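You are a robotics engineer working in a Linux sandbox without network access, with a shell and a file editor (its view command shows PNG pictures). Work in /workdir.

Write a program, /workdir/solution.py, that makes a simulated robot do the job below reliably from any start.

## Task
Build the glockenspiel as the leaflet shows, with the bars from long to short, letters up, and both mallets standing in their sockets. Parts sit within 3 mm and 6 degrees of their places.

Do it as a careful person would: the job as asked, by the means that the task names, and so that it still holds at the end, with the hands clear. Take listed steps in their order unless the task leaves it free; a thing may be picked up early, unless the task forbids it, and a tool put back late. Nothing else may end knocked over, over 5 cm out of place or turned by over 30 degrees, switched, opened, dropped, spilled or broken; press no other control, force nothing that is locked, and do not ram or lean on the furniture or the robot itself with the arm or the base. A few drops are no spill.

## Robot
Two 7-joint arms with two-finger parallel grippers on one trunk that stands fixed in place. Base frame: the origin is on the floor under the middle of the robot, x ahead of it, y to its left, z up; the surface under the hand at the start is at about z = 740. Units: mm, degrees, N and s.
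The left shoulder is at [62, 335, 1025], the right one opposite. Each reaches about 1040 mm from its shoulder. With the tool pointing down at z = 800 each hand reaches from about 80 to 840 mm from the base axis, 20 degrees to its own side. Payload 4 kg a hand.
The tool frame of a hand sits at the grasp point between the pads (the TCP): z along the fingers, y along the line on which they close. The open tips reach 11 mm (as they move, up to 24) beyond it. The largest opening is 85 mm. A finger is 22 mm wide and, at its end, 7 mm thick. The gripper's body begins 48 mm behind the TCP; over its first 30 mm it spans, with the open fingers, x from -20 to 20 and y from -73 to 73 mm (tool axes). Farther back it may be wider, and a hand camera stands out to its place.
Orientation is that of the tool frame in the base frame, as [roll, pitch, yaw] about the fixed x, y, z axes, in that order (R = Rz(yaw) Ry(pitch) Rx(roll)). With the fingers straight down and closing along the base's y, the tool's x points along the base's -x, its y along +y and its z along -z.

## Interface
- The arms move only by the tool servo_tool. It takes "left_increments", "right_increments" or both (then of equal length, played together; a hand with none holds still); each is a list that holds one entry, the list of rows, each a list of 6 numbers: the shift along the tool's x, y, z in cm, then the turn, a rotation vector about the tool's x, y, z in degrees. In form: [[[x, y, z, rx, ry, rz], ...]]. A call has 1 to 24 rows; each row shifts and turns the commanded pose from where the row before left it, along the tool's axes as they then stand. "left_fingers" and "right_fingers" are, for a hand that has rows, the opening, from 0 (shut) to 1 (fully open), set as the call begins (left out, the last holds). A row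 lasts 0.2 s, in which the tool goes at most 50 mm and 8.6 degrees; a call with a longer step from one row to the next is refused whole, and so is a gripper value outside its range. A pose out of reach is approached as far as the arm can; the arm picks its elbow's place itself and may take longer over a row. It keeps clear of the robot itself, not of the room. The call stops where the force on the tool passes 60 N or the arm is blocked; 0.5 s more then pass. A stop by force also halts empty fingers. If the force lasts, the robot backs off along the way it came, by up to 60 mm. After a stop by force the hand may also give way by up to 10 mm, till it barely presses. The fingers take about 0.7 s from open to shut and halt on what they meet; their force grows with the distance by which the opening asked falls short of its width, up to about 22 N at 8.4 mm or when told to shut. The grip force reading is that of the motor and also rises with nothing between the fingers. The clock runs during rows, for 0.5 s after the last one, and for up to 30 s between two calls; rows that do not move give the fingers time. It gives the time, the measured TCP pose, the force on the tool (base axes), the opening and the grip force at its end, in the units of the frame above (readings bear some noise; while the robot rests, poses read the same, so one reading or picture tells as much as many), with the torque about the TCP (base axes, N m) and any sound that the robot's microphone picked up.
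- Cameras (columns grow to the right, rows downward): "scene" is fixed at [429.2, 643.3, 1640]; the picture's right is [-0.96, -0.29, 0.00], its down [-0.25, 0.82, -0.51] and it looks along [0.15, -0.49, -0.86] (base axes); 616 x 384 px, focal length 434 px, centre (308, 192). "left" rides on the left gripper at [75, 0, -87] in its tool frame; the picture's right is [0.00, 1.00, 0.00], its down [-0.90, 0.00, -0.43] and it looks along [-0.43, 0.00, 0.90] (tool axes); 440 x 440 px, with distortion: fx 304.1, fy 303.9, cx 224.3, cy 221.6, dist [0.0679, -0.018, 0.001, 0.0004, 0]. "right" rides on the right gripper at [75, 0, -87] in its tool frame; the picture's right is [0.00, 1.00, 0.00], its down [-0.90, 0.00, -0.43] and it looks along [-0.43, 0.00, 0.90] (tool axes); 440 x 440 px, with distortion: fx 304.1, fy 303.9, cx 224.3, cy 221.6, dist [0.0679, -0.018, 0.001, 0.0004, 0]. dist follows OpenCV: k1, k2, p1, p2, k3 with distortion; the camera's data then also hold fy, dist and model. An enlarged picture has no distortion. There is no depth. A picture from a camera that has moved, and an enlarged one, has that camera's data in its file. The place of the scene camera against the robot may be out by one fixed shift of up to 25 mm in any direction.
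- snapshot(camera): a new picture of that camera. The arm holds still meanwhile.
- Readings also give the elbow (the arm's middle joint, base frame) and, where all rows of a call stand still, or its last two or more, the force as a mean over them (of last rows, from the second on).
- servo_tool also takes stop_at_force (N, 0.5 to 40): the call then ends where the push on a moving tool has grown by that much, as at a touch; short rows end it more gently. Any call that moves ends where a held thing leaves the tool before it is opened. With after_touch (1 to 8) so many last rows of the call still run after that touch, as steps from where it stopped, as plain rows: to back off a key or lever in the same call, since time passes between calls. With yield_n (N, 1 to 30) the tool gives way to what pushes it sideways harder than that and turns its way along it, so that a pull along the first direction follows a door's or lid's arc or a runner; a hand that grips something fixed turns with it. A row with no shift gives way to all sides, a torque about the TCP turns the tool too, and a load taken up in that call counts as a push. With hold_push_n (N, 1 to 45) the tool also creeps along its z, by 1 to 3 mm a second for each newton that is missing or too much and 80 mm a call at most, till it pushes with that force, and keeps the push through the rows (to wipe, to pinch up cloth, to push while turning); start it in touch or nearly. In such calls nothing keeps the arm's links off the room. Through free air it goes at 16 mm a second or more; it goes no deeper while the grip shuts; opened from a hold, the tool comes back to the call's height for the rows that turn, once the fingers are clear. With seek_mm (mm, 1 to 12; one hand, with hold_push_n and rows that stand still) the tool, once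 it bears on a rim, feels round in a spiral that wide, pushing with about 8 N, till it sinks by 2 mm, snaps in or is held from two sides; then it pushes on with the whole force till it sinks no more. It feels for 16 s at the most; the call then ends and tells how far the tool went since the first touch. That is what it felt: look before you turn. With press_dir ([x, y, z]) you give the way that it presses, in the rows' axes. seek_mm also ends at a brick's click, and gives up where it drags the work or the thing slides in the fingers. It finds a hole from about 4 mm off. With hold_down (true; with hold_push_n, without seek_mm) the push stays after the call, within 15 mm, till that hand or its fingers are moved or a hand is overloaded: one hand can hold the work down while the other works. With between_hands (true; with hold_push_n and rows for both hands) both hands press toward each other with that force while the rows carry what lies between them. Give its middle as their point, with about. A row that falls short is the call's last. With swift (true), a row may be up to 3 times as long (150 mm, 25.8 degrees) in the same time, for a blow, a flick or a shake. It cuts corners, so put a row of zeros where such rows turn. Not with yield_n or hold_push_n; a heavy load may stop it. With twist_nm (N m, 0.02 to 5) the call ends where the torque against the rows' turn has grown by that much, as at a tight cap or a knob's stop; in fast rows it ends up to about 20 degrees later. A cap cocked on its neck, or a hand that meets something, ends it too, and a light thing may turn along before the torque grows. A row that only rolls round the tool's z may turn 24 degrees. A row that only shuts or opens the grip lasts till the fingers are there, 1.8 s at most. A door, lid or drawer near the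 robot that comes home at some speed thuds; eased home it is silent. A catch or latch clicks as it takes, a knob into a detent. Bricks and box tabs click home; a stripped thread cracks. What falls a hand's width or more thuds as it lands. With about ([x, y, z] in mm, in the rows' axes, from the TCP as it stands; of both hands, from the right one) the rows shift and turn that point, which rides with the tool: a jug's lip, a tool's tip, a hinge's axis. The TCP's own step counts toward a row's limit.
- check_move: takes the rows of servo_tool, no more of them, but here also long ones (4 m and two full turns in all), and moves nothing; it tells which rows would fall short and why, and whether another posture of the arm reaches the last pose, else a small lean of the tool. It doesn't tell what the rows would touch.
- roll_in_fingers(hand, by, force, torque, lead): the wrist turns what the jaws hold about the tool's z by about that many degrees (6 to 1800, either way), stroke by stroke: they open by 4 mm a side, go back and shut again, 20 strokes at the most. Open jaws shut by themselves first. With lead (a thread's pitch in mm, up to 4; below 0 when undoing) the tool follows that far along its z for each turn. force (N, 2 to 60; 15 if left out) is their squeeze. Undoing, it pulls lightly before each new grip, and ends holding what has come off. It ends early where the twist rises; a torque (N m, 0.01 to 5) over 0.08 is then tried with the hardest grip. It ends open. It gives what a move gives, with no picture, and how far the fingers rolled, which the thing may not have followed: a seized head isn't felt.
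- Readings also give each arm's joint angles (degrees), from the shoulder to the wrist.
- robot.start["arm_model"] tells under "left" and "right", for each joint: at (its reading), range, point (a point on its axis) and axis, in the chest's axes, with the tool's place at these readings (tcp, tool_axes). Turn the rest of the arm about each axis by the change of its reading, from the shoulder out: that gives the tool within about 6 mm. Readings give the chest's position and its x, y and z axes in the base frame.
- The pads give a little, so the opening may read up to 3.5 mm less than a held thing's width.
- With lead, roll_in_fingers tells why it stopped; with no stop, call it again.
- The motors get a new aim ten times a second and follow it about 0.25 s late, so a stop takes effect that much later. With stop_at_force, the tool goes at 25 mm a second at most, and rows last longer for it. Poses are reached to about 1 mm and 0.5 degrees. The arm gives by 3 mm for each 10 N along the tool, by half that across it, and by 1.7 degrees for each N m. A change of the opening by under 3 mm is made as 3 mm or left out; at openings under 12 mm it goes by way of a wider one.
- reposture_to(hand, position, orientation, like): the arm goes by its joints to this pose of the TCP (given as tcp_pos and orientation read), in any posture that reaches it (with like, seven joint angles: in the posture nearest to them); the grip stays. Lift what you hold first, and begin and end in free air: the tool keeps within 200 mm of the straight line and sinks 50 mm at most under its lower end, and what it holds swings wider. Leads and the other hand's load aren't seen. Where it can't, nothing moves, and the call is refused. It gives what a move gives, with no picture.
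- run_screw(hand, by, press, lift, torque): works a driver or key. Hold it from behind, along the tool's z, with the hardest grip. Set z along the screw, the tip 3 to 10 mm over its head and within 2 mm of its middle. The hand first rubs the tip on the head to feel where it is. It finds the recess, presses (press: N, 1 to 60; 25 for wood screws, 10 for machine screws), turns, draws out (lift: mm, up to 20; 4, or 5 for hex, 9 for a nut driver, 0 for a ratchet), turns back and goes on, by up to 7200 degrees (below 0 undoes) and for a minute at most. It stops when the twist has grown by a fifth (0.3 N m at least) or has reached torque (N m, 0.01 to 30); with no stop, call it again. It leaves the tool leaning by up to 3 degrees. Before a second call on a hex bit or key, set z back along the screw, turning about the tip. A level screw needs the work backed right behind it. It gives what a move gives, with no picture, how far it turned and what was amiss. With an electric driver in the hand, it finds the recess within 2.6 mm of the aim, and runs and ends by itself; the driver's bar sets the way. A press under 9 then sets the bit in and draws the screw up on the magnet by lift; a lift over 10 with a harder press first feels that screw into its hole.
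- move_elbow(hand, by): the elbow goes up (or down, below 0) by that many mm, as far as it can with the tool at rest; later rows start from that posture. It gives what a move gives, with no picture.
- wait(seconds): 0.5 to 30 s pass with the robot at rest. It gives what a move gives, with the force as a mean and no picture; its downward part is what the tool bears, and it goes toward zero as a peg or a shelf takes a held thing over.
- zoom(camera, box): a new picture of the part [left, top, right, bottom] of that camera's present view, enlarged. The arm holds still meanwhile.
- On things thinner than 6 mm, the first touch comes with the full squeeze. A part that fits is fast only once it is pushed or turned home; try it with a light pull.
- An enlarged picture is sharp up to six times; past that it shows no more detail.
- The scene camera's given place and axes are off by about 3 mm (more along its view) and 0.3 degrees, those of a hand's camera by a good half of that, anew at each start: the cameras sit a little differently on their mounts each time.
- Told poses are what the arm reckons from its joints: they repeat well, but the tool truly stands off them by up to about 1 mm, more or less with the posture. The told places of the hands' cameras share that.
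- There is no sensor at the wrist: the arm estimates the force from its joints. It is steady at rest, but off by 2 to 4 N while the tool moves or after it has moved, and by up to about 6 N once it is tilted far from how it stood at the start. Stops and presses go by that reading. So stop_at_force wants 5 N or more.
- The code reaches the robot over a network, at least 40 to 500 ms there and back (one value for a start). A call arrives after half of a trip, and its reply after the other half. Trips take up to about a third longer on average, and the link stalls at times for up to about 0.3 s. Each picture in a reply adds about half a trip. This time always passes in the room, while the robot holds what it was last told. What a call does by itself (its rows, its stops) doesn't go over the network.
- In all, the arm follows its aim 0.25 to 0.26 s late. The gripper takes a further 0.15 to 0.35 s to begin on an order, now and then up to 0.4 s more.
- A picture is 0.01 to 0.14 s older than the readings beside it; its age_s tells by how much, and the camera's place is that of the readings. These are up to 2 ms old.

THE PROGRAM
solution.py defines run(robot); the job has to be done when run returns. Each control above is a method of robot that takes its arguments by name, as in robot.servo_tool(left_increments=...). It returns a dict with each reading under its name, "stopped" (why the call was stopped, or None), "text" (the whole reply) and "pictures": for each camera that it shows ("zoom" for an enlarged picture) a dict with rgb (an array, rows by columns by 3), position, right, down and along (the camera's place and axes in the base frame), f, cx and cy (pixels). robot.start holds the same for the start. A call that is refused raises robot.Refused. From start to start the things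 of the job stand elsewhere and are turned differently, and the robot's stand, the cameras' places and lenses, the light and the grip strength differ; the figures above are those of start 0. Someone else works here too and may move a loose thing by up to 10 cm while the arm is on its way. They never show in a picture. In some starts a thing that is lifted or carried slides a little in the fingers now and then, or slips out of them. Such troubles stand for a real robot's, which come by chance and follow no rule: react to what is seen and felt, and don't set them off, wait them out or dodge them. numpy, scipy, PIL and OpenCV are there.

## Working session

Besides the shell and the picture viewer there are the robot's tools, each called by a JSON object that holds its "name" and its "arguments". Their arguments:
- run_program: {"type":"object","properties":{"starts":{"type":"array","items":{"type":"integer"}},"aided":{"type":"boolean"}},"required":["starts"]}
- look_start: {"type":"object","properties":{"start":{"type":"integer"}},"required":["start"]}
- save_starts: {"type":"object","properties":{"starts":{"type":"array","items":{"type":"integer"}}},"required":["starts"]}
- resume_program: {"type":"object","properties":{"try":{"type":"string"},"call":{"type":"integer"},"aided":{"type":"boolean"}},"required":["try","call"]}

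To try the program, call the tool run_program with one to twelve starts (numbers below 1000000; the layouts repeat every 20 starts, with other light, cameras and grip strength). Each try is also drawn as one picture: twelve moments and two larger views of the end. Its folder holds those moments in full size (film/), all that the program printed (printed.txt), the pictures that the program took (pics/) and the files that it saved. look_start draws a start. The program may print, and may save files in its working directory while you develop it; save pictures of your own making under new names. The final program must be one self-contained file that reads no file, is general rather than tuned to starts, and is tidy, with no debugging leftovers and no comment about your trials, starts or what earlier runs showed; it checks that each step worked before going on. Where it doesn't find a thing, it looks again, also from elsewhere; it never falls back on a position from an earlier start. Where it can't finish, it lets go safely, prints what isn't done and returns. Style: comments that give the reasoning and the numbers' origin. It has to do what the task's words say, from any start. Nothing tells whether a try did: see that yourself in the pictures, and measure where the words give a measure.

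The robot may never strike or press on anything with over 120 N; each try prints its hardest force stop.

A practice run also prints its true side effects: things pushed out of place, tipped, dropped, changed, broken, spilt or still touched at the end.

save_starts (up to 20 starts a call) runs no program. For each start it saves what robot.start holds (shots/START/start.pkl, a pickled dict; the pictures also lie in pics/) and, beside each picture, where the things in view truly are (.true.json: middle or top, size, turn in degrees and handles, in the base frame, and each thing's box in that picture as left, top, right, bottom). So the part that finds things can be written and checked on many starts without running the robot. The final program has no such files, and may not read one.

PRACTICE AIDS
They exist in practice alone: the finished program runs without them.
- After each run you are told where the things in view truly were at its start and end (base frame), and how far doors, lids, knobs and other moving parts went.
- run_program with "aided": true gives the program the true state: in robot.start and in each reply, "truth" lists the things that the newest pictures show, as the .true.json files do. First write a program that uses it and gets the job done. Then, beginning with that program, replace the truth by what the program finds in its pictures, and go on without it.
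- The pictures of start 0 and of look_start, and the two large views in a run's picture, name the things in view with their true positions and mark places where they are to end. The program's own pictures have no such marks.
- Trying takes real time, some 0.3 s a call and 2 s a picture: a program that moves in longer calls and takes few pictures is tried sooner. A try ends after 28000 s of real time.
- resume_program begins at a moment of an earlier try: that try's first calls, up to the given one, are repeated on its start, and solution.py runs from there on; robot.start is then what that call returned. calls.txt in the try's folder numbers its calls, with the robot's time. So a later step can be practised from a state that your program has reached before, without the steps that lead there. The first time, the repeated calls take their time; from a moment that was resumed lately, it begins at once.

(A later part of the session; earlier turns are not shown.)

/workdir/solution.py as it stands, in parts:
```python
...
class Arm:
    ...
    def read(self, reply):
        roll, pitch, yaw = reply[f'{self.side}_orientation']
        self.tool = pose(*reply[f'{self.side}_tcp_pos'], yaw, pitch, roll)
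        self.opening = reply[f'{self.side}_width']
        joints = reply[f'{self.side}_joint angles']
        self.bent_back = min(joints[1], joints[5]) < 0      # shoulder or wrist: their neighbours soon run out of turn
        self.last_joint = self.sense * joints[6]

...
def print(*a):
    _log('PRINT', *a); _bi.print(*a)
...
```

```bash
cd /workdir && ./build.sh && wc -l solution.py && awk 'length>120' solution.py; python3 -m pyflakes solution.py 2>&1 | head; grep -n -i -E 'open\(|pickle|truth|debug|TODO|start [0-9]|run [0-9]|trial|sleep' solution.py; cat src/1_parts.py
```

```text
1740 solution.py
python3.13: No module named pyflakes
"""Builds the glockenspiel in the leaflet's order: two pin rails, eleven bars, two mallets.

Every fit has about half a millimetre of play, less than the error of the cameras' mounts.  So
the hand that holds a part also looks at it and at its place in one picture: the errors are the
same for both and drop out of the short move that is left.

Units are mm, degrees and N.  A pose is a 4 x 4 matrix.  A part's x runs along its length, its y
across it, where the fingers close, and its z up.
"""
from contextlib import contextmanager
from functools import cached_property
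from itertools import product

import cv2
import numpy as np
from scipy.spatial.transform import Rotation

TABLE = 740.0           # height of the table, from the robot's description
MAT, RIBS = 6.0, 14.0   # tops of the mats and of the ribs that the parts lie on, over the table

# The kit's sizes, measured in enlarged pictures taken from several sides.
PITCH = 24.5                                    # from pin to pin
WALL_TOP, DOWEL_TOP, DOWEL_X = 30.5, 47.0, 141.6
SOCKETS, SOCKET_TOP, SOCKET_DEPTH = ((85.15, 77.5), (129.85, 77.5)), 38.0, 31.0
RAIL_TOP, FELT_TOP, PIN_TOP = 12.0, 13.9, 29.0  # over the rail's underside
BAR_WIDTH, BAR_THICK = 20.0, 4.0
NODE = 0.276                                    # a bar's holes lie this share of its length off its middle
HEAD_AT, HEAD_RADIUS, SHAFT_RADIUS = 165.0, 9.4, 3.0    # from the mallet's tip
SPREAD = NODE * 5 / PITCH                       # slope of a rail: each bar is 5 mm shorter than the last
RAIL_Y = NODE * 105                             # half the rails' distance under the middle bar

PAINTS = 'red', 'orange', 'yellow', 'green', 'teal', 'blue', 'purple'       # of the bars from C to B
# Hue (degrees), its tolerance, and the ranges of saturation and brightness, once the table is white.
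COLOURS = {
    'red': (1, 9, (.42, 1.1), (.1, 9)), 'orange': (24, 7, (.64, 1.1), (.2, 9)),
    'yellow': (49, 9, (.55, 1.1), (.2, 9)), 'green': (125, 22, (.33, 1.1), (.12, 9)),
    'teal': (184, 15, (.42, 1.1), (.12, 9)), 'blue': (222, 13, (.42, 1.1), (.12, 9)),
    'purple': (267, 20, (.33, 1.1), (.12, 9)), 'pale': (36, 14, (.13, .5), (.3, 9)),
    'brown': (15, 16, (.14, .75), (.08, .52)), 'dark': (0, 999, (-1, 2), (-1, .24)),
    'vivid': (0, 999, (.27, 1.1), (.1, 9)),
}
# Mixes of red, green and blue that fall off outwards at an edge; all zero stands for any change.
WARM, DARK, LIGHT, ANY = (.7, 0, -.7), (-.58, -.58, -.58), (.58, .58, .58), (0, 0, 0)


# ---------------------------------------------------------------- poses

def pose(x=0.0, y=0.0, z=0.0, yaw=0.0, pitch=0.0, roll=0.0):
    out = np.eye(4)
    out[:3, :3] = Rotation.from_euler('xyz', [roll, pitch, yaw], degrees=True).as_matrix()
    out[:3, 3] = x, y, z
    return out


def nudge(step):
    """The pose of a shift and a rotation vector, given as six numbers."""
    out = pose(*step[:3])
    out[:3, :3] = Rotation.from_rotvec(step[3:], degrees=True).as_matrix()
    return out


def offset(a, b):
    """The six numbers that nudge pose a onto pose b, in a's axes."""
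    d = np.linalg.inv(a) @ b
    return np.r_[d[:3, 3], Rotation.from_matrix(d[:3, :3]).as_rotvec(degrees=True)]


def apply(at, points):
    return np.asarray(points, float) @ at[:3, :3].T + at[:3, 3]


def raised(at, height):
    return pose(z=height) @ at


def heading(at):
    """Where x points on the table.  Taken from y, which stays level however far a hand leans."""
    level = np.cross(at[:3, 1], [0, 0, 1 if at[2, 2] > 0 else -1])
    return np.degrees(np.arctan2(level[1], level[0]))


def levelled(at):
    """The pose without its slope and its roll."""
    return pose(*at[:3, 3], np.degrees(np.arctan2(at[1, 0], at[0, 0])))


def squared(at):
    """The pose that a hand comes in square to.  The pads put a small roll right, and at more than
    25 degrees a knuckle would meet the table."""
    roll, pitch, yaw = Rotation.from_matrix(at[:3, :3]).as_euler('xyz', degrees=True)
    return pose(*at[:3, 3], yaw, pitch, np.clip(roll, -25, 25) if abs(roll) > 10 else 0)


def aslant(at):
    """Whether a part slopes or rolls by twice as much as two wide views can tell."""
    return (np.abs(at[2, :2]) > np.sin(np.radians((6, 15)))).any()


def wrap(angle):
    return (angle + 180) % 360 - 180


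def unit(v):
    v = np.asarray(v, float)
    return v / (np.linalg.norm(v, axis=-1, keepdims=True) + 1e-12)


# ---------------------------------------------------------------- shapes of the parts
# An outline is an array with a row per point: place, tangent, outward direction, colour mix.

def box(x, y, z, at=np.eye(4)):
    """A solid from its three spans, as (pose of its middle, half sizes)."""
    spans = np.array([x, y, z], float)
    return at @ pose(*spans.mean(1)), np.abs(spans[:, 1] - spans[:, 0]) / 2


def line(a, b, outward, mix, gap=3.0):
    a, b = np.array(a, float), np.array(b, float)
    n = max(2, int(np.linalg.norm(b - a) / gap))
    points = a + (b - a) * ((np.arange(n) + .5) / n)[:, None]
    return np.hstack([points, np.tile(np.r_[unit(b - a), outward, mix], (n, 1))])


def arc(centre, radius, mix, n, start=(1, 0, 0), normal=(0, 0, 1), span=360):
    """Part of a circle, reaching equally far to both sides of the direction `start`."""
    u = unit(start)
    v = np.cross(unit(normal), u)
    a = np.radians(span * ((np.arange(n) + .5) / n - .5))[:, None]
    radial = np.cos(a) * u + np.sin(a) * v
    return np.hstack([np.array(centre) + radius * radial, np.cos(a) * v - np.sin(a) * u, radial, np.tile(mix, (n, 1))])


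def rod(a, b, radius, eye, mix, gap=3.0):
    """The two flanks of a cylinder as the eye sees them."""
    a, b = np.array(a, float), np.array(b, float)
    side = unit(np.cross(b - a, eye - a))
    return np.vstack([line(a + s * radius * side, b + s * radius * side, s * side, mix, gap) for s in (1, -1)])


def slab(half_x, half_y, low, high, eye, mix, corner=1.0):
    """Rim of a plate.  Where the eye sees a side face, that face's lower edge is the rim."""
    rows = []
    for s in (1, -1):
        z = low if s * eye[1] > half_y else high
        rows.append(line((corner - half_x, s * half_y, z), (half_x - corner, s * half_y, z), (0, s, 0), mix))
        z = low if s * eye[0] > half_x else high
        rows.append(line((s * half_x, corner - half_y, z), (s * half_x, half_y - corner, z), (s, 0, 0), mix, 1.0))
    return np.vstack(rows)


def moved(outline, at):
    turn = at[:3, :3].T
    return np.hstack([apply(at, outline[:, :3]), outline[:, 3:6] @ turn, outline[:, 6:9] @ turn, outline[:, 9:]])


def tint(colour):
    """The mix that measures how much of this colour a pixel has, whatever its grey."""
    rgb = cv2.cvtColor(np.float32([[[COLOURS[colour][0], 1, 1]]]), cv2.COLOR_HSV2RGB)[0, 0]
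    return unit(rgb - rgb.mean())


class Shape:
    """solids: boxes that hide what is behind them.  patches: (colour, boxes), as seen from above.
    rests: heights of the origin when it lies on ribs, table or mat.  slope: its pitch on the table.
    flips, depth: the headings of a hand that takes it, and how far its tips go under the origin.
    leeway: how far from the origin it can be taken as well.  lining: a colour that lies all along its outline.
    landing: its pose as it is let go, in the axes of the pose that it then settles in."""
    solids = patches = holes = ()
    pinned, flips, leeway, slope, landing, lining = False, (0, 180), 0.0, 0.0, np.eye(4), None

    def outline(self, eye):
        raise NotImplementedError

    def outline_at(self, at, eye, fitted=False):
        """Once a part is fitted, pins fill its holes and hide their rims."""
        rims = [arc((x, 0, self.hole_top), self.hole_radius, self.hole_mix, 12) for x, _, _ in self.holes if not fitted]
        return moved(np.vstack([self.outline(apply(np.linalg.inv(at), eye)), *rims]), at)

    @property
    def ends(self):
        reach = [middle[0, 3] + s * half[0] for middle, half in self.solids for s in (1, -1)]
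        return np.array([(min(reach), 0, 0), (max(reach), 0, 0)])

    def solids_at(self, at):
        return [(at @ middle, half) for middle, half in self.solids]


class Bar(Shape):
    """Origin in the middle of the underside; x towards the top of the letter."""
    width, depth, turns, rests = BAR_WIDTH, 4.5, np.arange(0, 180, 3), (RIBS, 0, MAT)

    def __init__(self, index, backlit=False):
        self.index, self.length = index, 130 - 5 * index
        self.colour = PAINTS[index % 7]
        self.letter = 'CDEFGAB'[index % 7]
        self.name, self.leeway = f'{self.length} mm {self.colour} bar', self.length / 2 - 10
        self.holes = np.array([(s * NODE * self.length, 0, 0) for s in (1, -1)])
        self.mix = np.array(ANY) if backlit else tint(self.colour)
        self.hole_top, self.hole_radius, self.hole_mix = BAR_THICK, 2.45, -self.mix
        self.solids = [box((-self.length / 2, self.length / 2), (-10, 10), (0, BAR_THICK))]
        self.patches = [(self.colour, self.solids)]
        # Its place on the frame, with the letter upright for a player who has the long bars on the left.
        self.seat = pose((index - 5) * PITCH, 0, WALL_TOP + FELT_TOP, yaw=90)

    def outline(self, eye):
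        return slab(self.length / 2, BAR_WIDTH / 2, .3, BAR_THICK - .3, eye, self.mix, corner=3)


class Rail(Shape):
    """Origin in the middle of the underside.  The two rails are alike, and so are their ends."""
    name, width, turns, rests = 'pin rail', 13.8, np.arange(0, 180, 1.5), (RIBS, 0, MAT)
    depth = -2          # the tips have to stay over the wall that the rail comes to lie on
    pins, pinned = np.arange(-5, 6) * PITCH * np.hypot(1, SPREAD), True
    holes = np.array([(s * DOWEL_X * np.hypot(1, SPREAD), 0, 0) for s in (1, -1)])
    hole_top, hole_radius, hole_mix = RAIL_TOP, 3.25, DARK
    solids = [box((-152.5, 152.5), (-6.9, 6.9), (0, RAIL_TOP))]
    patches = [('red', [box((-134.8, 134.8), (-5, 5), (RAIL_TOP, FELT_TOP))])]
    seats = [pose(0, s * RAIL_Y, WALL_TOP, yaw=-s * np.degrees(np.arctan(SPREAD))) for s in (1, -1)]

    def outline(self, eye):
        rows = [slab(134.8, 5, RAIL_TOP, FELT_TOP, eye, tint('red'))]
        for x in self.pins:
            away = np.array([x - eye[0], -eye[1], 0]) + 1e-6
            rows.append(arc((x, 0, PIN_TOP - 1.3), 1.9, DARK, 5, away, span=150))    # under the tip's chamfer
            rows.append(rod((x, 0, FELT_TOP), (x, 0, PIN_TOP - 2), 1.9, eye, DARK))
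        return np.vstack(rows)


class RailByPin(Rail):
    """A rail that is taken by its middle pin, which is free whatever lies beside the rail."""
    width, flips, depth = 3.8, (90, 270), -FELT_TOP - 2


class FallenRail(Shape):
    """A rail on its side, with the pins along y.  Origin under the middle of its wooden body."""
    width = 3.8         # it is taken by its middle pin
    name, turns, rests, pinned = 'fallen pin rail', np.arange(0, 360, 1.5), (RIBS, 0, MAT), True
    rail = pose(0, -RAIL_TOP / 2, Rail.width / 2, roll=-90)     # the upright rail's axes
    solids = Rail().solids_at(rail)
    # Set on the edge of its base, 20 degrees short of upright (it would tip over at 43), it rights itself.
    landing = pose(0, Rail.width / 2, roll=-20) @ pose(0, -Rail.width / 2) @ np.linalg.inv(rail)
    patches = [('brown', solids), ('dark', [box((x - 2, x + 2), (9, 23), (5, 9)) for x in Rail.pins])]

    def outline(self, eye):
        body = slab(152.5, RAIL_TOP / 2, .3, Rail.width - .3, eye, WARM)
        body[np.abs(body[:, 6]) > .5, 9:] = ANY     # the ends are often grey with glare
        rows = [body[body[:, 7] < .5]]      # the felt blurs the pins' side
        root, tip, z = FELT_TOP - RAIL_TOP / 2, PIN_TOP - RAIL_TOP / 2, Rail.width / 2
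        for x in Rail.pins:
            rows.append(rod((x, root + 2, z), (x, tip - 2, z), 1.9, eye, DARK))
            rows.append(line((x - 1, tip, z), (x + 1, tip, z), (0, 1, 0), DARK))
        return np.vstack(rows)


class Mallet(Shape):
    """Origin on the shaft, at the grip; x towards the head."""
    name, width, depth, leeway, turns = 'mallet', 2 * SHAFT_RADIUS, 9.5, 25, np.arange(0, 360, 2)
    rests, slope = (RIBS + SHAFT_RADIUS, 6.9, MAT + 6.9), -2.2      # off the ribs, the head props the shaft up
    tip, head = np.array([-100.0, 0, 0]), np.array([HEAD_AT - 100, 0, 0])    # held near its balance point
    # The solids are inscribed in shaft and head, or they would hide the mallet's own outline.
    solids = [box((tip[0] + 4, head[0]), (-2, 2), (-2, 2)), box(*[(-5.4, 5.4)] * 3, pose(*head))]
    patches = [('pale', [box((tip[0], head[0] - 10), (-3, 3), (-1, 1))]),
               ('red', [box((head[0] - 8, head[0] + 8), (-8, 8), (-1, 1))])]

    def outline(self, eye):
        ball = MalletHead().outline_at(pose(*self.head), eye)
        end = self.tip + (.7, 0, 0)                 # the tip is rounded off
        # Seen from the head's side, the shaft ends with the near half of the tip's rim; else with the far half.
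        cap = arc(end, SHAFT_RADIUS - .2, ANY, 12, eye * (0, 1, 1) * np.sign(eye[0] - end[0]), (1, 0, 0), span=110)
        cap[:, 6:9] = (-1, 0, 0)
        return np.vstack([ball, cap, rod(self.tip + (2, 0, 0), self.head - (12, 0, 0), SHAFT_RADIUS, eye, ANY)])


class MalletHead(Shape):
    """Origin in the middle of the head."""
    name, lining = "mallet's head", 'red'

    def outline(self, eye):
        return arc((0, 0, 0), HEAD_RADIUS, ANY, 36, np.cross(eye, (0, 1, 0)), eye)      # red bars may lie behind it


class MalletTip(Shape):
    """The last 20 mm of a mallet's shaft.  Origin in the middle of the head, which it swings about."""
    name = "mallet's tip"

    def outline(self, eye):
        rows = moved(Mallet().outline(eye + Mallet.head), pose(*-Mallet.head))
        return rows[rows[:, 0] < 20 - HEAD_AT]


class Frame(Shape):
    """The frame and what has been put on it.  Origin on the table, under the middle bar; x towards
    the short bars, y towards the sockets."""
    name, turns, rests = 'frame', np.arange(0, 360, 3), (0,)

    def __init__(self):
        self.fitted = []        # (part, its pose on the frame)

    @property
    def solids(self):
        walls = [box((-152, 152), (-6.5 * s, 10.2 * s), (-WALL_TOP, -.5), seat) for s, seat in zip((1, -1), Rail.seats)]
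        gaps = [box(part.ends[:, 0], (-PITCH / 2, PITCH / 2), (0, 3), at)       # between the bars it is too dark to see
                for part, at in self.fitted if isinstance(part, Bar)]
        return walls + gaps + self.posts + [solid for part, at in self.fitted for solid in part.solids_at(at)]

    @property
    def posts(self):
        return [box((x - 7, x + 7), (y - 7, y + 7), (SOCKET_TOP - 18, SOCKET_TOP - 1)) for x, y in SOCKETS]

    @property
    def patches(self):
        trough_and_plate = [box((-152, 152), (-28, 28), (0, 5)), box((74, 142), (28, 92), (0, 5))]
        return [('vivid', self.solids + trough_and_plate)]

    def outline(self, eye):
        rows, z = [], WALL_TOP - .2     # the walls' edges are a little rounded
        for s, bare in ((1, len(self.fitted) < 1), (-1, len(self.fitted) < 2)):
            for end, out, mix in ((152.7, 1, WARM), (133, -1, LIGHT)):
                y = RAIL_Y - SPREAD * s * end - 8
                rows.append(line((s * end, -y, z), (s * end, y, z), (s * out, 0, 0), mix, y / 8))
            # The sockets' plate blurs a wall's outer edge, and a rail covers its inner one.
            outer, inner = ((-151, 70 if s > 0 else 151), 10.7, 1, WARM), ((-131, 131), -7, -1, LIGHT)
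            for ends, y, out, mix in (outer, inner) if bare else (outer,):
                a, b = ((x, s * (RAIL_Y - SPREAD * x + y), z) for x in ends)
                rows.append(line(a, b, (0, s * out, 0), mix))
        # Where the eye sees a wall's outer face, there is wood on both sides of the edge.
        rows = [row for row in rows if not (np.allclose(row[0, 9:], WARM) and (eye - row[0, :3]) @ row[0, 6:9] > 10)]
        for x, y in SOCKETS:
            away = np.array([x - eye[0], y - eye[1], 0])
            rows.append(arc((x, y, SOCKET_TOP), 10.3, DARK, 18, away, span=190))
            if not any(np.allclose(at[:2, 3], (x, y)) for _, at in self.fitted):
                rows.append(arc((x, y, SOCKET_TOP - .5), 3.7, DARK, 12))
        # Bars and mallets have play, which would blur a close measurement.
        kinds = (Rail, Bar) if eye[2] > 250 else Rail
        rows += [part.outline_at(at, eye, fitted=True) for part, at in self.fitted if isinstance(part, kinds)]
        return np.vstack(rows)
```

```bash
cd /workdir && python3 - <<'E'
import ast,re,collections
s=open('solution.py').read(); t=ast.parse(s)
loads=collections.Counter(n.id for n in ast.walk(t) if isinstance(n,ast.Name) and isinstance(n.ctx,ast.Load))+collections.Counter(n.attr for n in ast.walk(t) if isinstance(n,ast.Attribute) and isinstance(n.ctx,ast.Load))
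defs={n.name for n in ast.walk(t) if isinstance(n,(ast.FunctionDef,ast.ClassDef))}|{n.id for n in ast.walk(t) if isinstance(n,ast.Name) and isinstance(n.ctx,ast.Store)}|{n.attr for n in ast.walk(t) if isinstance(n,ast.Attribute) and isinstance(n.ctx,ast.Store)}
print(sorted(d for d in defs if not loads[d]))
for f in ast.walk(t):
    if isinstance(f,ast.FunctionDef):
        used={n.id for n in ast.walk(f) if isinstance(n,ast.Name) and isinstance(n.ctx,ast.Load)}
        st={n.id for n in ast.walk(f) if isinstance(n,ast.Name) and isinstance(n.ctx,ast.Store)}|{a.arg for a in f.args.args}
        u=st-used-{'_','self'}
        if u: print(f.name,u)
E
sed -n '/def likeness/,/return like/p' solution.py; tail -8 solution.py; md5sum solution.py
```

```text
['_', '__init__', 'run']
outline {'eye'}
    def likeness(self, colour):
        """For each pixel, from 0 to 1, how well it has this colour."""
        wanted, spread, *ranges = COLOURS[colour]
        hue, saturation, brightness = cv2.split(self.hsv)
        if colour in PAINTS:        # glare makes paint paler and brighter, so brightness over a half makes up for it
            saturation = np.minimum(saturation * np.maximum(2 * brightness, 1), 1)
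        like = np.clip(2 - np.abs(wrap(hue - wanted)) / spread * 1.5, 0, 1)
        for value, (low, high) in zip((saturation, brightness), ranges):
            like *= np.clip(np.minimum(value - low, high - value) / .08 + .5, 0, 1)
        return like.astype(np.float32)
        print('Not put on: ' + ', '.join(left) if left else 'The glockenspiel is built.')


def run(robot):
    builder = Builder(robot)
    builder.build()
    if builder.active:
        builder.withdraw()
83c2e65a80d78a45ce45998a205089bc  solution.py
```

{"name": "run_program", "arguments": {"starts": [110,111,112,113,114,115,116,117,118,119,120,121]}}

```text
start 110: the program ran to its end; ended at 753 s after 401 calls; force stops 0; side effects: none; picture: runs/046_start110/film.png
truly, at the start (base frame, mm): glockenspiel frame middle [499.0, -63.0, 763.0], turned 96.0 degrees; pin rail middle [428.0, -324.0, 768.0], turned 1.0 degrees; pin rail middle [429.0, -374.0, 768.0], turned 1.0 degrees; long red chime bar middle [545.0, 261.0, 756.0], turned -88.0 degrees; long orange chime bar middle [381.0, 256.0, 756.0], turned -88.0 degrees; long yellow chime bar middle [345.0, -273.0, 756.0], turned -89.0 degrees; long green chime bar middle [384.0, 156.0, 756.0], turned -88.0 degrees; teal chime bar middle [541.0, 361.0, 756.0], turned -88.0 degrees; blue chime bar middle [378.0, 356.0, 756.0], turned -88.0 degrees; purple chime bar middle [548.0, 161.0, 756.0], turned -88.0 degrees; short red chime bar middle [382.0, 206.0, 756.0], turned -88.0 degrees; short orange chime bar middle [543.0, 311.0, 756.0], turned -88.0 degrees; short yellow chime bar middle [379.0, 306.0, 756.0], turned -88.0 degrees; short green chime bar middle [546.0, 211.0, 756.0], turned -88.0 degrees;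 wooden mallet middle [427.0, -426.0, 757.0], turned -89.0 degrees; wooden mallet middle [428.0, -471.0, 757.0], turned -89.0 degrees
truly, at the end (base frame, mm): glockenspiel frame middle [499.0, -62.0, 763.0], turned 96.0 degrees; pin rail middle [493.0, -63.0, 784.0], turned 93.0 degrees; pin rail middle [551.0, -57.0, 784.0], turned 99.0 degrees; long red chime bar middle [535.0, -181.0, 786.0], turned 96.0 degrees; long orange chime bar middle [533.0, -157.0, 786.0], turned 96.0 degrees; long yellow chime bar middle [529.0, -133.0, 786.0], turned 96.0 degrees; long green chime bar middle [527.0, -108.0, 786.0], turned 96.0 degrees; teal chime bar middle [525.0, -85.0, 786.0], turned 96.0 degrees; blue chime bar middle [522.0, -59.0, 786.0], turned 96.0 degrees; purple chime bar middle [520.0, -36.0, 786.0], turned 96.0 degrees; short red chime bar middle [517.0, -11.0, 786.0], turned 96.0 degrees; short orange chime bar middle [514.0, 14.0, 786.0], turned 96.0 degrees; short yellow chime bar middle [512.0, 38.0, 786.0], turned 96.0 degrees; short green chime bar middle [509.0, 62.0, 786.0], turned 95.0 degrees; wooden mallet middle [431.0, 61.0, 834.0], turned 47.0 degrees; wooden mallet middle [436.0, 17.0, 834.0], turned 32.0 degrees
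the 90 mm orange bar slipped out of the fingers
The glockenspiel is built.

start 111: the program ran to its end; ended at 687 s after 358 calls; force stops 0; side effects: none; picture: runs/046_start111/film.png
truly, at the start (base frame, mm): glockenspiel frame middle [437.0, 47.0, 763.0], turned 120.0 degrees; pin rail middle [484.0, -219.0, 768.0], turned 176.0 degrees; pin rail middle [436.0, -273.0, 768.0], turned 0.0 degrees; long red chime bar middle [537.0, 368.0, 756.0], turned -93.0 degrees; long orange chime bar middle [373.0, 376.0, 756.0], turned -93.0 degrees; long yellow chime bar middle [355.0, -169.0, 756.0], turned -90.0 degrees; long green chime bar middle [368.0, 276.0, 756.0], turned -93.0 degrees; teal chime bar middle [542.0, 468.0, 756.0], turned -93.0 degrees; blue chime bar middle [378.0, 476.0, 756.0], turned -93.0 degrees; purple chime bar middle [532.0, 268.0, 756.0], turned -93.0 degrees; short red chime bar middle [371.0, 326.0, 756.0], turned -93.0 degrees; short orange chime bar middle [539.0, 418.0, 756.0], turned -93.0 degrees; short yellow chime bar middle [376.0, 426.0, 756.0], turned -93.0 degrees; short green chime bar middle [534.0, 318.0, 756.0], turned -93.0 degrees; wooden mallet middle [433.0, -325.0, 757.0], turned -90.0 degrees; wooden mallet middle [433.0, -370.0, 757.0], turned -90.0 degrees
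truly, at the end (base frame, mm): glockenspiel frame middle [437.0, 48.0, 763.0], turned 120.0 degrees; pin rail middle [432.0, 45.0, 784.0], turned 117.0 degrees; pin rail middle [482.0, 74.0, 784.0], turned 123.0 degrees; long red chime bar middle [518.0, -47.0, 786.0], turned 119.0 degrees; long orange chime bar middle [507.0, -26.0, 786.0], turned 120.0 degrees; long yellow chime bar middle [494.0, -5.0, 786.0], turned 120.0 degrees; long green chime bar middle [482.0, 17.0, 786.0], turned 119.0 degrees; teal chime bar middle [470.0, 37.0, 786.0], turned 120.0 degrees; blue chime bar middle [457.0, 58.0, 786.0], turned 120.0 degrees; purple chime bar middle [446.0, 80.0, 786.0], turned 120.0 degrees; short red chime bar middle [433.0, 101.0, 786.0], turned 120.0 degrees; short orange chime bar middle [421.0, 123.0, 786.0], turned 119.0 degrees; short yellow chime bar middle [409.0, 144.0, 786.0], turned 121.0 degrees; short green chime bar middle [396.0, 166.0, 786.0], turned 120.0 degrees; wooden mallet middle [345.0, 93.0, 834.0], turned 57.0 degrees; wooden mallet middle [323.0, 132.0, 834.0], turned 55.0 degrees
The glockenspiel is built.

start 112: the program ran to its end; ended at 704 s after 398 calls; force stops 0; side effects: none; picture: runs/046_start112/film.png
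truly, at the start (base frame, mm): glockenspiel frame middle [501.0, -58.0, 763.0], turned -2.0 degrees; pin rail middle [515.0, -313.0, 768.0], turned 3.0 degrees; pin rail middle [518.0, -363.0, 768.0], turned 3.0 degrees; long red chime bar middle [570.0, 260.0, 756.0], turned -93.0 degrees; long orange chime bar middle [407.0, 268.0, 756.0], turned -93.0 degrees; long yellow chime bar middle [431.0, -265.0, 756.0], turned -87.0 degrees; long green chime bar middle [401.0, 168.0, 756.0], turned -93.0 degrees; teal chime bar middle [575.0, 360.0, 756.0], turned -93.0 degrees; blue chime bar middle [412.0, 368.0, 756.0], turned -93.0 degrees; purple chime bar middle [565.0, 160.0, 756.0], turned -93.0 degrees; short red chime bar middle [404.0, 218.0, 756.0], turned -93.0 degrees; short orange chime bar middle [573.0, 310.0, 756.0], turned -93.0 degrees; short yellow chime bar middle [409.0, 318.0, 756.0], turned -93.0 degrees; short green chime bar middle [568.0, 210.0, 756.0], turned -93.0 degrees; wooden mallet middle [519.0, -416.0, 757.0], turned -87.0 degrees; wooden mallet middle [521.0, -460.0, 757.0], turned -87.0 degrees
truly, at the end (base frame, mm): glockenspiel frame middle [502.0, -58.0, 763.0], turned -2.0 degrees; pin rail middle [502.0, -52.0, 784.0], turned -5.0 degrees; pin rail middle [500.0, -110.0, 784.0], turned 1.0 degrees; long red chime bar middle [379.0, -77.0, 786.0], turned -2.0 degrees; long orange chime bar middle [403.0, -78.0, 786.0], turned -2.0 degrees; long yellow chime bar middle [428.0, -78.0, 786.0], turned -2.0 degrees; long green chime bar middle [453.0, -79.0, 786.0], turned -1.0 degrees; teal chime bar middle [477.0, -81.0, 786.0], turned -1.0 degrees; blue chime bar middle [501.0, -81.0, 786.0], turned -2.0 degrees; purple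 chime bar middle [526.0, -82.0, 786.0], turned -2.0 degrees; short red chime bar middle [550.0, -83.0, 786.0], turned -2.0 degrees; short orange chime bar middle [575.0, -83.0, 786.0], turned -2.0 degrees; short yellow chime bar middle [599.0, -84.0, 786.0], turned -2.0 degrees; short green chime bar middle [624.0, -85.0, 786.0], turned -1.0 degrees; wooden mallet middle [634.0, -10.0, 834.0], turned 25.0 degrees; wooden mallet middle [589.0, -8.0, 834.0], turned 24.0 degrees
the 125 mm orange bar slipped out of the fingers
the 125 mm orange bar is not to be made out in the fingers
the 125 mm orange bar slipped out of the fingers
The glockenspiel is built.

start 113: the program ran to its end; ended at 629 s after 366 calls; force stops 0; side effects: none; picture: runs/046_start113/film.png
truly, at the start (base frame, mm): glockenspiel frame middle [374.0, -63.0, 763.0], turned -121.0 degrees; pin rail middle [383.0, -325.0, 768.0], turned 0.0 degrees; pin rail middle [383.0, -375.0, 768.0], turned 0.0 degrees; long red chime bar middle [476.0, 269.0, 756.0], turned -87.0 degrees; long orange chime bar middle [312.0, 259.0, 756.0], turned -87.0 degrees; long yellow chime bar middle [301.0, -273.0, 756.0], turned -90.0 degrees; long green chime bar middle [318.0, 159.0, 756.0], turned -87.0 degrees; teal chime bar middle [470.0, 368.0, 756.0], turned -87.0 degrees; blue chime bar middle [306.0, 359.0, 756.0], turned -87.0 degrees; purple chime bar middle [482.0, 169.0, 756.0], turned -87.0 degrees; short red chime bar middle [315.0, 209.0, 756.0], turned -87.0 degrees; short orange chime bar middle [473.0, 319.0, 756.0], turned -87.0 degrees; short yellow chime bar middle [309.0, 309.0, 756.0], turned -87.0 degrees; short green chime bar middle [479.0, 219.0,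 756.0], turned -87.0 degrees; wooden mallet middle [381.0, -428.0, 757.0], turned -90.0 degrees; wooden mallet middle [381.0, -473.0, 757.0], turned -90.0 degrees
truly, at the end (base frame, mm): glockenspiel frame middle [374.0, -61.0, 763.0], turned -121.0 degrees; pin rail middle [380.0, -65.0, 784.0], turned 56.0 degrees; pin rail middle [330.0, -35.0, 784.0], turned 62.0 degrees; long red chime bar middle [419.0, 54.0, 786.0], turned -121.0 degrees; long orange chime bar middle [406.0, 34.0, 786.0], turned -121.0 degrees; long yellow chime bar middle [394.0, 13.0, 786.0], turned -122.0 degrees; long green chime bar middle [380.0, -7.0, 786.0], turned -121.0 degrees; teal chime bar middle [368.0, -29.0, 786.0], turned -121.0 degrees; blue chime bar middle [354.0, -50.0, 786.0], turned -121.0 degrees; purple chime bar middle [343.0, -71.0, 786.0], turned -121.0 degrees; short red chime bar middle [330.0, -92.0, 786.0], turned -121.0 degrees; short orange chime bar middle [317.0, -113.0, 786.0], turned -122.0 degrees; short yellow chime bar middle [304.0, -133.0, 786.0], turned -121.0 degrees; short green chime bar middle [291.0, -155.0, 786.0], turned -121.0 degrees; wooden mallet middle [377.0, -163.0, 834.0], turned 10.0 degrees; wooden mallet middle [354.0, -200.0, 834.0], turned 11.0 degrees
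The glockenspiel is built.

start 114: the program ran to its end; ended at 730 s after 400 calls; force stops 0; side effects: none; picture: runs/046_start114/film.png
truly, at the start (base frame, mm): glockenspiel frame middle [633.0, -32.0, 763.0], turned -169.0 degrees; pin rail middle [629.0, -212.0, 747.0], turned 3.0 degrees; pin rail middle [629.0, -360.0, 768.0], turned 4.0 degrees; long red chime bar middle [687.0, 265.0, 756.0], turned -90.0 degrees; long orange chime bar middle [523.0, 265.0, 756.0], turned -90.0 degrees; long yellow chime bar middle [539.0, -263.0, 756.0], turned -86.0 degrees; long green chime bar middle [523.0, 165.0, 756.0], turned -90.0 degrees; teal chime bar middle [687.0, 365.0, 756.0], turned -90.0 degrees; blue chime bar middle [523.0, 365.0, 756.0], turned -90.0 degrees; purple chime bar middle [687.0, 165.0, 756.0], turned -90.0 degrees; short red chime bar middle [523.0, 215.0, 756.0], turned -90.0 degrees; short orange chime bar middle [687.0, 315.0, 756.0], turned -90.0 degrees; short yellow chime bar middle [523.0, 315.0, 756.0], turned -90.0 degrees; short green chime bar middle [687.0, 215.0, 756.0], turned -90.0 degrees; wooden mallet middle [629.0, -412.0, 757.0], turned -86.0 degrees; wooden mallet middle [633.0, -457.0, 757.0], turned -86.0 degrees
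truly, at the end (base frame, mm): glockenspiel frame middle [632.0, -31.0, 763.0], turned -170.0 degrees; pin rail middle [633.0, -38.0, 784.0], turned -173.0 degrees; pin rail middle [623.0, 19.0, 784.0], turned 14.0 degrees; long red chime bar middle [749.0, 12.0, 786.0], turned -169.0 degrees; long orange chime bar middle [725.0, 8.0, 786.0], turned -170.0 degrees; long yellow chime bar middle [701.0, 4.0, 786.0], turned -169.0 degrees; long green chime bar middle [677.0, 0.0, 786.0], turned -169.0 degrees; teal chime bar middle [653.0, -5.0, 786.0], turned -169.0 degrees; blue chime bar middle [628.0, -9.0, 786.0], turned -169.0 degrees; purple chime bar middle [605.0, -14.0, 786.0], turned -169.0 degrees; short red chime bar middle [580.0, -18.0, 786.0], turned -170.0 degrees; short orange chime bar middle [556.0, -23.0, 786.0], turned -169.0 degrees; short yellow chime bar middle [531.0, -27.0, 786.0], turned -169.0 degrees; short green chime bar middle [508.0, -31.0, 786.0], turned -169.0 degrees; wooden mallet middle [559.0, -99.0, 834.0], turned -143.0 degrees; wooden mallet middle [513.0, -108.0, 834.0], turned -143.0 degrees
something is in the way of the fingers at the fallen pin rail
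The glockenspiel is built.

start 115: the program ran to its end; ended at 680 s after 355 calls; force stops 0; side effects: none; picture: runs/046_start115/film.png
truly, at the start (base frame, mm): glockenspiel frame middle [572.0, -10.0, 763.0], turned -180.0 degrees; pin rail middle [550.0, -256.0, 768.0], turned 10.0 degrees; pin rail middle [559.0, -306.0, 768.0], turned 10.0 degrees; long red chime bar middle [648.0, 314.0, 756.0], turned -91.0 degrees; long orange chime bar middle [485.0, 318.0, 756.0], turned -91.0 degrees; long yellow chime bar middle [460.0, -219.0, 756.0], turned -80.0 degrees; long green chime bar middle [482.0, 218.0, 756.0], turned -91.0 degrees; teal chime bar middle [651.0, 414.0, 756.0], turned -91.0 degrees; blue chime bar middle [487.0, 418.0, 756.0], turned -91.0 degrees; purple chime bar middle [646.0, 214.0, 756.0], turned -91.0 degrees; short red chime bar middle [483.0, 268.0, 756.0], turned -91.0 degrees; short orange chime bar middle [650.0, 364.0, 756.0], turned -91.0 degrees; short yellow chime bar middle [486.0, 368.0, 756.0], turned -91.0 degrees; short green chime bar middle [647.0, 264.0, 756.0], turned -91.0 degrees; wooden mallet middle [566.0, -358.0, 757.0], turned -80.0 degrees; wooden mallet middle [574.0, -402.0, 757.0], turned -80.0 degrees
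truly, at the end (base frame, mm): glockenspiel frame middle [572.0, -9.0, 763.0], turned 180.0 degrees; pin rail middle [572.0, -16.0, 784.0], turned -3.0 degrees; pin rail middle [572.0, 42.0, 784.0], turned 3.0 degrees; long red chime bar middle [694.0, 13.0, 786.0], turned 180.0 degrees; long orange chime bar middle [670.0, 13.0, 786.0], turned 180.0 degrees; long yellow chime bar middle [646.0, 13.0, 786.0], turned -180.0 degrees; long green chime bar middle [621.0, 13.0, 786.0], turned 180.0 degrees; teal chime bar middle [597.0, 13.0, 786.0], turned 180.0 degrees; blue chime bar middle [572.0, 13.0, 786.0], turned 179.0 degrees; purple chime bar middle [548.0, 13.0, 786.0], turned 180.0 degrees; short red chime bar middle [523.0, 13.0, 786.0], turned 180.0 degrees; short orange chime bar middle [498.0, 13.0, 786.0], turned -180.0 degrees; short yellow chime bar middle [474.0, 13.0, 786.0], turned -180.0 degrees; short green chime bar middle [449.0, 13.0, 786.0], turned 180.0 degrees; wooden mallet middle [487.0, -63.0, 834.0], turned -138.0 degrees; wooden mallet middle [442.0, -63.0, 834.0], turned -139.0 degrees
The glockenspiel is built.

start 116: the program ran to its end; ended at 659 s after 402 calls; force stops 0; side effects: none; picture: runs/046_start116/film.png
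truly, at the start (base frame, mm): glockenspiel frame middle [523.0, -27.0, 763.0], turned -154.0 degrees; pin rail middle [512.0, -301.0, 768.0], turned -6.0 degrees; pin rail middle [507.0, -351.0, 768.0], turned -6.0 degrees; long red chime bar middle [587.0, 265.0, 756.0], turned -90.0 degrees; long orange chime bar middle [423.0, 265.0, 756.0], turned -90.0 degrees; long yellow chime bar middle [436.0, -240.0, 756.0], turned -96.0 degrees; long green chime bar middle [423.0, 165.0, 756.0], turned -90.0 degrees; teal chime bar middle [587.0, 365.0, 756.0], turned -90.0 degrees; blue chime bar middle [423.0, 365.0, 756.0], turned -90.0 degrees; purple chime bar middle [587.0, 165.0, 756.0], turned -90.0 degrees; short red chime bar middle [423.0, 215.0, 756.0], turned -90.0 degrees; short orange chime bar middle [587.0, 315.0, 756.0], turned -90.0 degrees; short yellow chime bar middle [423.0, 315.0, 756.0], turned -90.0 degrees; short green chime bar middle [587.0, 215.0, 756.0], turned -90.0 degrees; wooden mallet middle [499.0, -403.0, 757.0], turned -96.0 degrees; wooden mallet middle [494.0, -447.0, 757.0], turned -96.0 degrees
truly, at the end (base frame, mm): glockenspiel frame middle [521.0, -25.0, 763.0], turned -154.0 degrees; pin rail middle [524.0, -31.0, 784.0], turned -157.0 degrees; pin rail middle [499.0, 21.0, 784.0], turned 29.0 degrees; long red chime bar middle [622.0, 48.0, 786.0], turned -155.0 degrees; long orange chime bar middle [600.0, 38.0, 786.0], turned -154.0 degrees; long yellow chime bar middle [578.0, 27.0, 786.0], turned -154.0 degrees; long green chime bar middle [556.0, 17.0, 786.0], turned -154.0 degrees; teal chime bar middle [534.0, 6.0, 786.0], turned -154.0 degrees; blue chime bar middle [512.0, -5.0, 786.0], turned -153.0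 degrees; purple chime bar middle [489.0, -16.0, 786.0], turned -154.0 degrees; short red chime bar middle [468.0, -26.0, 786.0], turned -154.0 degrees; short orange chime bar middle [446.0, -37.0, 786.0], turned -154.0 degrees; short yellow chime bar middle [424.0, -49.0, 786.0], turned -154.0 degrees; short green chime bar middle [402.0, -59.0, 786.0], turned -154.0 degrees; wooden mallet middle [471.0, -111.0, 834.0], turned -143.0 degrees; wooden mallet middle [428.0, -132.0, 834.0], turned -143.0 degrees
the pin rail slipped out of the fingers
the 110 mm teal bar slipped out of the fingers
The glockenspiel is built.

start 117: the program ran to its end; ended at 915 s after 472 calls; force stops 0; side effects: none; picture: runs/046_start117/film.png
truly, at the start (base frame, mm): glockenspiel frame middle [485.0, 106.0, 763.0], turned 1.0 degrees; pin rail middle [434.0, -193.0, 768.0], turned -170.0 degrees; pin rail middle [461.0, -255.0, 768.0], turned 6.0 degrees; long red chime bar middle [527.0, 362.0, 756.0], turned -93.0 degrees; long orange chime bar middle [363.0, 370.0, 756.0], turned -93.0 degrees; long yellow chime bar middle [368.0, -161.0, 756.0], turned -84.0 degrees; long green chime bar middle [358.0, 270.0, 756.0], turned -93.0 degrees; teal chime bar middle [531.0, 462.0, 756.0], turned -93.0 degrees; blue chime bar middle [367.0, 469.0, 756.0], turned -93.0 degrees; purple chime bar middle [522.0, 262.0, 756.0], turned -93.0 degrees; short red chime bar middle [361.0, 320.0, 756.0], turned -93.0 degrees; short orange chime bar middle [529.0, 412.0, 756.0], turned -93.0 degrees; short yellow chime bar middle [365.0, 419.0, 756.0], turned -93.0 degrees; short green chime bar middle [524.0, 312.0, 756.0], turned -93.0 degrees; wooden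 mallet middle [464.0, -307.0, 757.0], turned -84.0 degrees; wooden mallet middle [468.0, -352.0, 757.0], turned -84.0 degrees
truly, at the end (base frame, mm): glockenspiel frame middle [495.0, 125.0, 763.0], turned -6.0 degrees; pin rail middle [496.0, 132.0, 784.0], turned 170.0 degrees; pin rail middle [490.0, 74.0, 784.0], turned -3.0 degrees; long red chime bar middle [371.0, 116.0, 786.0], turned -7.0 degrees; long orange chime bar middle [396.0, 114.0, 786.0], turned -6.0 degrees; long yellow chime bar middle [420.0, 111.0, 786.0], turned -6.0 degrees; long green chime bar middle [444.0, 109.0, 786.0], turned -6.0 degrees; teal chime bar middle [468.0, 106.0, 786.0], turned -6.0 degrees; blue chime bar middle [493.0, 103.0, 786.0], turned -7.0 degrees; purple chime bar middle [517.0, 100.0, 786.0], turned -6.0 degrees; short red chime bar middle [542.0, 97.0, 786.0], turned -6.0 degrees; short orange chime bar middle [566.0, 94.0, 786.0], turned -6.0 degrees; short yellow chime bar middle [590.0, 92.0, 786.0], turned -6.0 degrees; short green chime bar middle [615.0, 89.0, 786.0], turned -6.0 degrees; wooden mallet middle [629.0, 165.0, 834.0], turned -99.0 degrees; wooden mallet middle [584.0, 171.0, 834.0], turned -100.0 degrees
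the pin rail no longer lies where it was seen
the pin rail does not sit right
the 85 mm yellow bar no longer lies where it was seen
The glockenspiel is built.

start 118: the program ran to its end; ended at 737 s after 359 calls; force stops 0; side effects: none; picture: runs/046_start118/film.png
truly, at the start (base frame, mm): glockenspiel frame middle [453.0, -61.0, 763.0], turned -180.0 degrees; pin rail middle [434.0, -270.0, 768.0], turned -4.0 degrees; pin rail middle [458.0, -355.0, 768.0], turned -3.0 degrees; long red chime bar middle [529.0, 272.0, 756.0], turned -88.0 degrees; long orange chime bar middle [365.0, 265.0, 756.0], turned -88.0 degrees; long yellow chime bar middle [382.0, -247.0, 756.0], turned -93.0 degrees; long green chime bar middle [369.0, 165.0, 756.0], turned -88.0 degrees; teal chime bar middle [524.0, 372.0, 756.0], turned -88.0 degrees; blue chime bar middle [361.0, 365.0, 756.0], turned -88.0 degrees; purple chime bar middle [533.0, 172.0, 756.0], turned -88.0 degrees; short red chime bar middle [367.0, 215.0, 756.0], turned -88.0 degrees; short orange chime bar middle [527.0, 322.0, 756.0], turned -88.0 degrees; short yellow chime bar middle [363.0, 315.0, 756.0], turned -88.0 degrees; short green chime bar middle [531.0, 222.0, 756.0], turned -88.0 degrees; wooden mallet middle [452.0, -407.0, 757.0], turned -94.0 degrees; wooden mallet middle [449.0, -452.0, 757.0], turned -94.0 degrees
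truly, at the end (base frame, mm): glockenspiel frame middle [453.0, -58.0, 763.0], turned -180.0 degrees; pin rail middle [453.0, -6.0, 784.0], turned 3.0 degrees; pin rail middle [453.0, -64.0, 784.0], turned -3.0 degrees; long red chime bar middle [576.0, -36.0, 786.0], turned -180.0 degrees; long orange chime bar middle [551.0, -36.0, 786.0], turned 180.0 degrees; long yellow chime bar middle [527.0, -36.0, 786.0], turned -179.0 degrees; long green chime bar middle [502.0, -36.0, 786.0], turned -180.0 degrees; teal chime bar middle [477.0, -35.0, 786.0], turned -179.0 degrees; blue chime bar middle [453.0, -36.0, 786.0], turned -180.0 degrees; purple chime bar middle [429.0, -35.0, 786.0], turned 180.0 degrees; short red chime bar middle [403.0, -35.0, 786.0], turned 180.0 degrees; short orange chime bar middle [380.0, -36.0, 786.0], turned -180.0 degrees; short yellow chime bar middle [355.0, -36.0, 786.0], turned -180.0 degrees; short green chime bar middle [331.0, -36.0, 786.0], turned -180.0 degrees; wooden mallet middle [321.0, -112.0, 834.0], turned 27.0 degrees; wooden mallet middle [369.0, -112.0, 834.0], turned 26.0 degrees
The glockenspiel is built.

start 119: the program ran to its end; ended at 758 s after 380 calls; force stops 0; side effects: none; picture: runs/046_start119/film.png
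truly, at the start (base frame, mm): glockenspiel frame middle [575.0, -79.0, 763.0], turned 151.0 degrees; pin rail middle [594.0, -325.0, 768.0], turned 5.0 degrees; pin rail middle [533.0, -391.0, 768.0], turned -2.0 degrees; long red chime bar middle [650.0, 217.0, 756.0], turned -89.0 degrees; long orange chime bar middle [486.0, 214.0, 756.0], turned -89.0 degrees; long yellow chime bar middle [455.0, -285.0, 756.0], turned -92.0 degrees; long green chime bar middle [489.0, 114.0, 756.0], turned -89.0 degrees; teal chime bar middle [648.0, 317.0, 756.0], turned -89.0 degrees; blue chime bar middle [484.0, 314.0, 756.0], turned -89.0 degrees; purple chime bar middle [653.0, 118.0, 756.0], turned -89.0 degrees; short red chime bar middle [488.0, 164.0, 756.0], turned -89.0 degrees; short orange chime bar middle [649.0, 267.0, 756.0], turned -89.0 degrees; short yellow chime bar middle [485.0, 264.0, 756.0], turned -89.0 degrees; short green chime bar middle [652.0, 167.0, 756.0], turned -89.0 degrees; wooden mallet middle [528.0, -443.0, 757.0], turned -92.0 degrees; wooden mallet middle [526.0, -488.0, 757.0], turned -92.0 degrees
truly, at the end (base frame, mm): glockenspiel frame middle [574.0, -78.0, 763.0], turned 151.0 degrees; pin rail middle [571.0, -84.0, 784.0], turned 148.0 degrees; pin rail middle [599.0, -33.0, 784.0], turned -26.0 degrees; long orange chime bar middle [671.0, -106.0, 786.0], turned 150.0 degrees; long yellow chime bar middle [650.0, -95.0, 786.0], turned 150.0 degrees; long green chime bar middle [628.0, -83.0, 786.0], turned 151.0 degrees; teal chime bar middle [607.0, -71.0, 786.0], turned 151.0 degrees; blue chime bar middle [585.0, -59.0, 786.0], turned 151.0 degrees; purple chime bar middle [564.0, -47.0, 786.0], turned 151.0 degrees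; short red chime bar middle [543.0, -35.0, 786.0], turned 151.0 degrees; short orange chime bar middle [522.0, -23.0, 786.0], turned 151.0 degrees; short yellow chime bar middle [500.0, -11.0, 786.0], turned 151.0 degrees; short green chime bar middle [478.0, 2.0, 786.0], turned 150.0 degrees; wooden mallet middle [472.0, -87.0, 834.0], turned 27.0 degrees; wooden mallet middle [435.0, -63.0, 834.0], turned -138.0 degrees; rail and mallet board middle [533.0, -391.0, 748.0], turned -92.0 degrees
The glockenspiel is built.

start 120: the program ran to its end; ended at 587 s after 358 calls; force stops 0; side effects: none; picture: runs/046_start120/film.png
truly, at the start (base frame, mm): glockenspiel frame middle [611.0, 57.0, 763.0], turned -40.0 degrees; pin rail middle [600.0, -219.0, 768.0], turned -7.0 degrees; pin rail middle [595.0, -269.0, 768.0], turned -7.0 degrees; long red chime bar middle [686.0, 372.0, 756.0], turned -92.0 degrees; long orange chime bar middle [522.0, 377.0, 756.0], turned -92.0 degrees; long yellow chime bar middle [525.0, -157.0, 756.0], turned -97.0 degrees; long green chime bar middle [519.0, 277.0, 756.0], turned -92.0 degrees; teal chime bar middle [689.0, 471.0, 756.0], turned -92.0 degrees; blue chime bar middle [525.0, 477.0, 756.0], turned -92.0 degrees; purple chime bar middle [682.0, 272.0, 756.0], turned -92.0 degrees; short red chime bar middle [520.0, 327.0, 756.0], turned -92.0 degrees; short orange chime bar middle [687.0, 422.0, 756.0], turned -92.0 degrees; short yellow chime bar middle [523.0, 427.0, 756.0], turned -92.0 degrees; short green chime bar middle [684.0, 322.0, 756.0], turned -92.0 degrees; wooden mallet middle [586.0, -321.0, 757.0], turned -97.0 degrees; wooden mallet middle [580.0, -365.0, 757.0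], turned -97.0 degrees
truly, at the end (base frame, mm): glockenspiel frame middle [613.0, 57.0, 763.0], turned -40.0 degrees; pin rail middle [617.0, 62.0, 784.0], turned 137.0 degrees; pin rail middle [580.0, 17.0, 784.0], turned 143.0 degrees; long red chime bar middle [506.0, 118.0, 786.0], turned -40.0 degrees; teal chime bar middle [581.0, 55.0, 786.0], turned -40.0 degrees; blue chime bar middle [599.0, 39.0, 786.0], turned -40.0 degrees; purple chime bar middle [618.0, 24.0, 786.0], turned -40.0 degrees; short red chime bar middle [636.0, 8.0, 786.0], turned -40.0 degrees; short orange chime bar middle [655.0, -8.0, 786.0], turned -40.0 degrees; short yellow chime bar middle [674.0, -24.0, 786.0], turned -40.0 degrees; short green chime bar middle [693.0, -39.0, 786.0], turned -40.0 degrees; wooden mallet middle [747.0, 14.0, 834.0], turned 2.0 degrees; wooden mallet middle [715.0, 46.0, 834.0], turned -103.0 degrees; closet door middle [477.0, -666.0, 1056.0], slid to 880.0 (shut 0.0, open 880.0); chime bar board middle [604.0, 374.0, 747.0], turned -92.0 degrees; rail and mallet board middle [595.0, -266.0, 748.0], turned -97.0 degrees
truly, parts that move: closet door slides from 0 (shut) to 880 (open) mm: 880 at the start, 880 to 880 on the way, 880 at the end
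The glockenspiel is built.

start 121: the program ran to its end; ended at 708 s after 366 calls; force stops 0; side effects: none; picture: runs/046_start121/film.png
truly, at the start (base frame, mm): glockenspiel frame middle [556.0, -57.0, 763.0], turned -24.0 degrees; pin rail middle [555.0, -318.0, 768.0], turned 0.0 degrees; pin rail middle [555.0, -368.0, 768.0], turned 0.0 degrees; long red chime bar middle [642.0, 269.0, 756.0], turned -88.0 degrees; long orange chime bar middle [478.0, 262.0, 756.0], turned -88.0 degrees; long yellow chime bar middle [473.0, -265.0, 756.0], turned -90.0 degrees; long green chime bar middle [482.0, 162.0, 756.0], turned -88.0 degrees; teal chime bar middle [638.0, 369.0, 756.0], turned -88.0 degrees; blue chime bar middle [474.0, 362.0, 756.0], turned -88.0 degrees; purple chime bar middle [646.0, 169.0, 756.0], turned -88.0 degrees; short red chime bar middle [480.0, 212.0, 756.0], turned -88.0 degrees; short orange chime bar middle [640.0, 319.0, 756.0], turned -88.0 degrees; short yellow chime bar middle [476.0, 312.0, 756.0], turned -88.0 degrees; short green chime bar middle [644.0, 219.0, 756.0], turned -88.0 degrees; wooden mallet middle [552.0, -421.0, 757.0], turned -90.0 degrees; wooden mallet middle [552.0, -466.0, 757.0], turned -90.0 degrees
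truly, at the end (base frame, mm): glockenspiel frame middle [556.0, -58.0, 763.0], turned -24.0 degrees; pin rail middle [535.0, -105.0, 784.0], turned -20.0 degrees; pin rail middle [558.0, -52.0, 784.0], turned -27.0 degrees; long red chime bar middle [435.0, -29.0, 786.0], turned -24.0 degrees; long orange chime bar middle [457.0, -39.0, 786.0], turned -23.0 degrees; long yellow chime bar middle [480.0, -49.0, 786.0], turned -24.0 degrees; long green chime bar middle [502.0, -58.0, 786.0], turned -23.0 degrees; teal chime bar middle [524.0, -69.0, 786.0], turned -23.0 degrees; blue chime bar middle [547.0, -78.0, 786.0], turned -23.0 degrees; purple chime bar middle [569.0, -88.0, 786.0], turned -24.0 degrees; short red chime bar middle [592.0, -98.0, 786.0], turned -24.0 degrees; short orange chime bar middle [614.0, -108.0, 786.0], turned -23.0 degrees; short yellow chime bar middle [637.0, -118.0, 786.0], turned -24.0 degrees; short green chime bar middle [659.0, -127.0, 786.0], turned -24.0 degrees; wooden mallet middle [656.0, -43.0, 834.0], turned -133.0 degrees; wooden mallet middle [698.0, -57.0, 834.0], turned -132.0 degrees
The glockenspiel is built.
```

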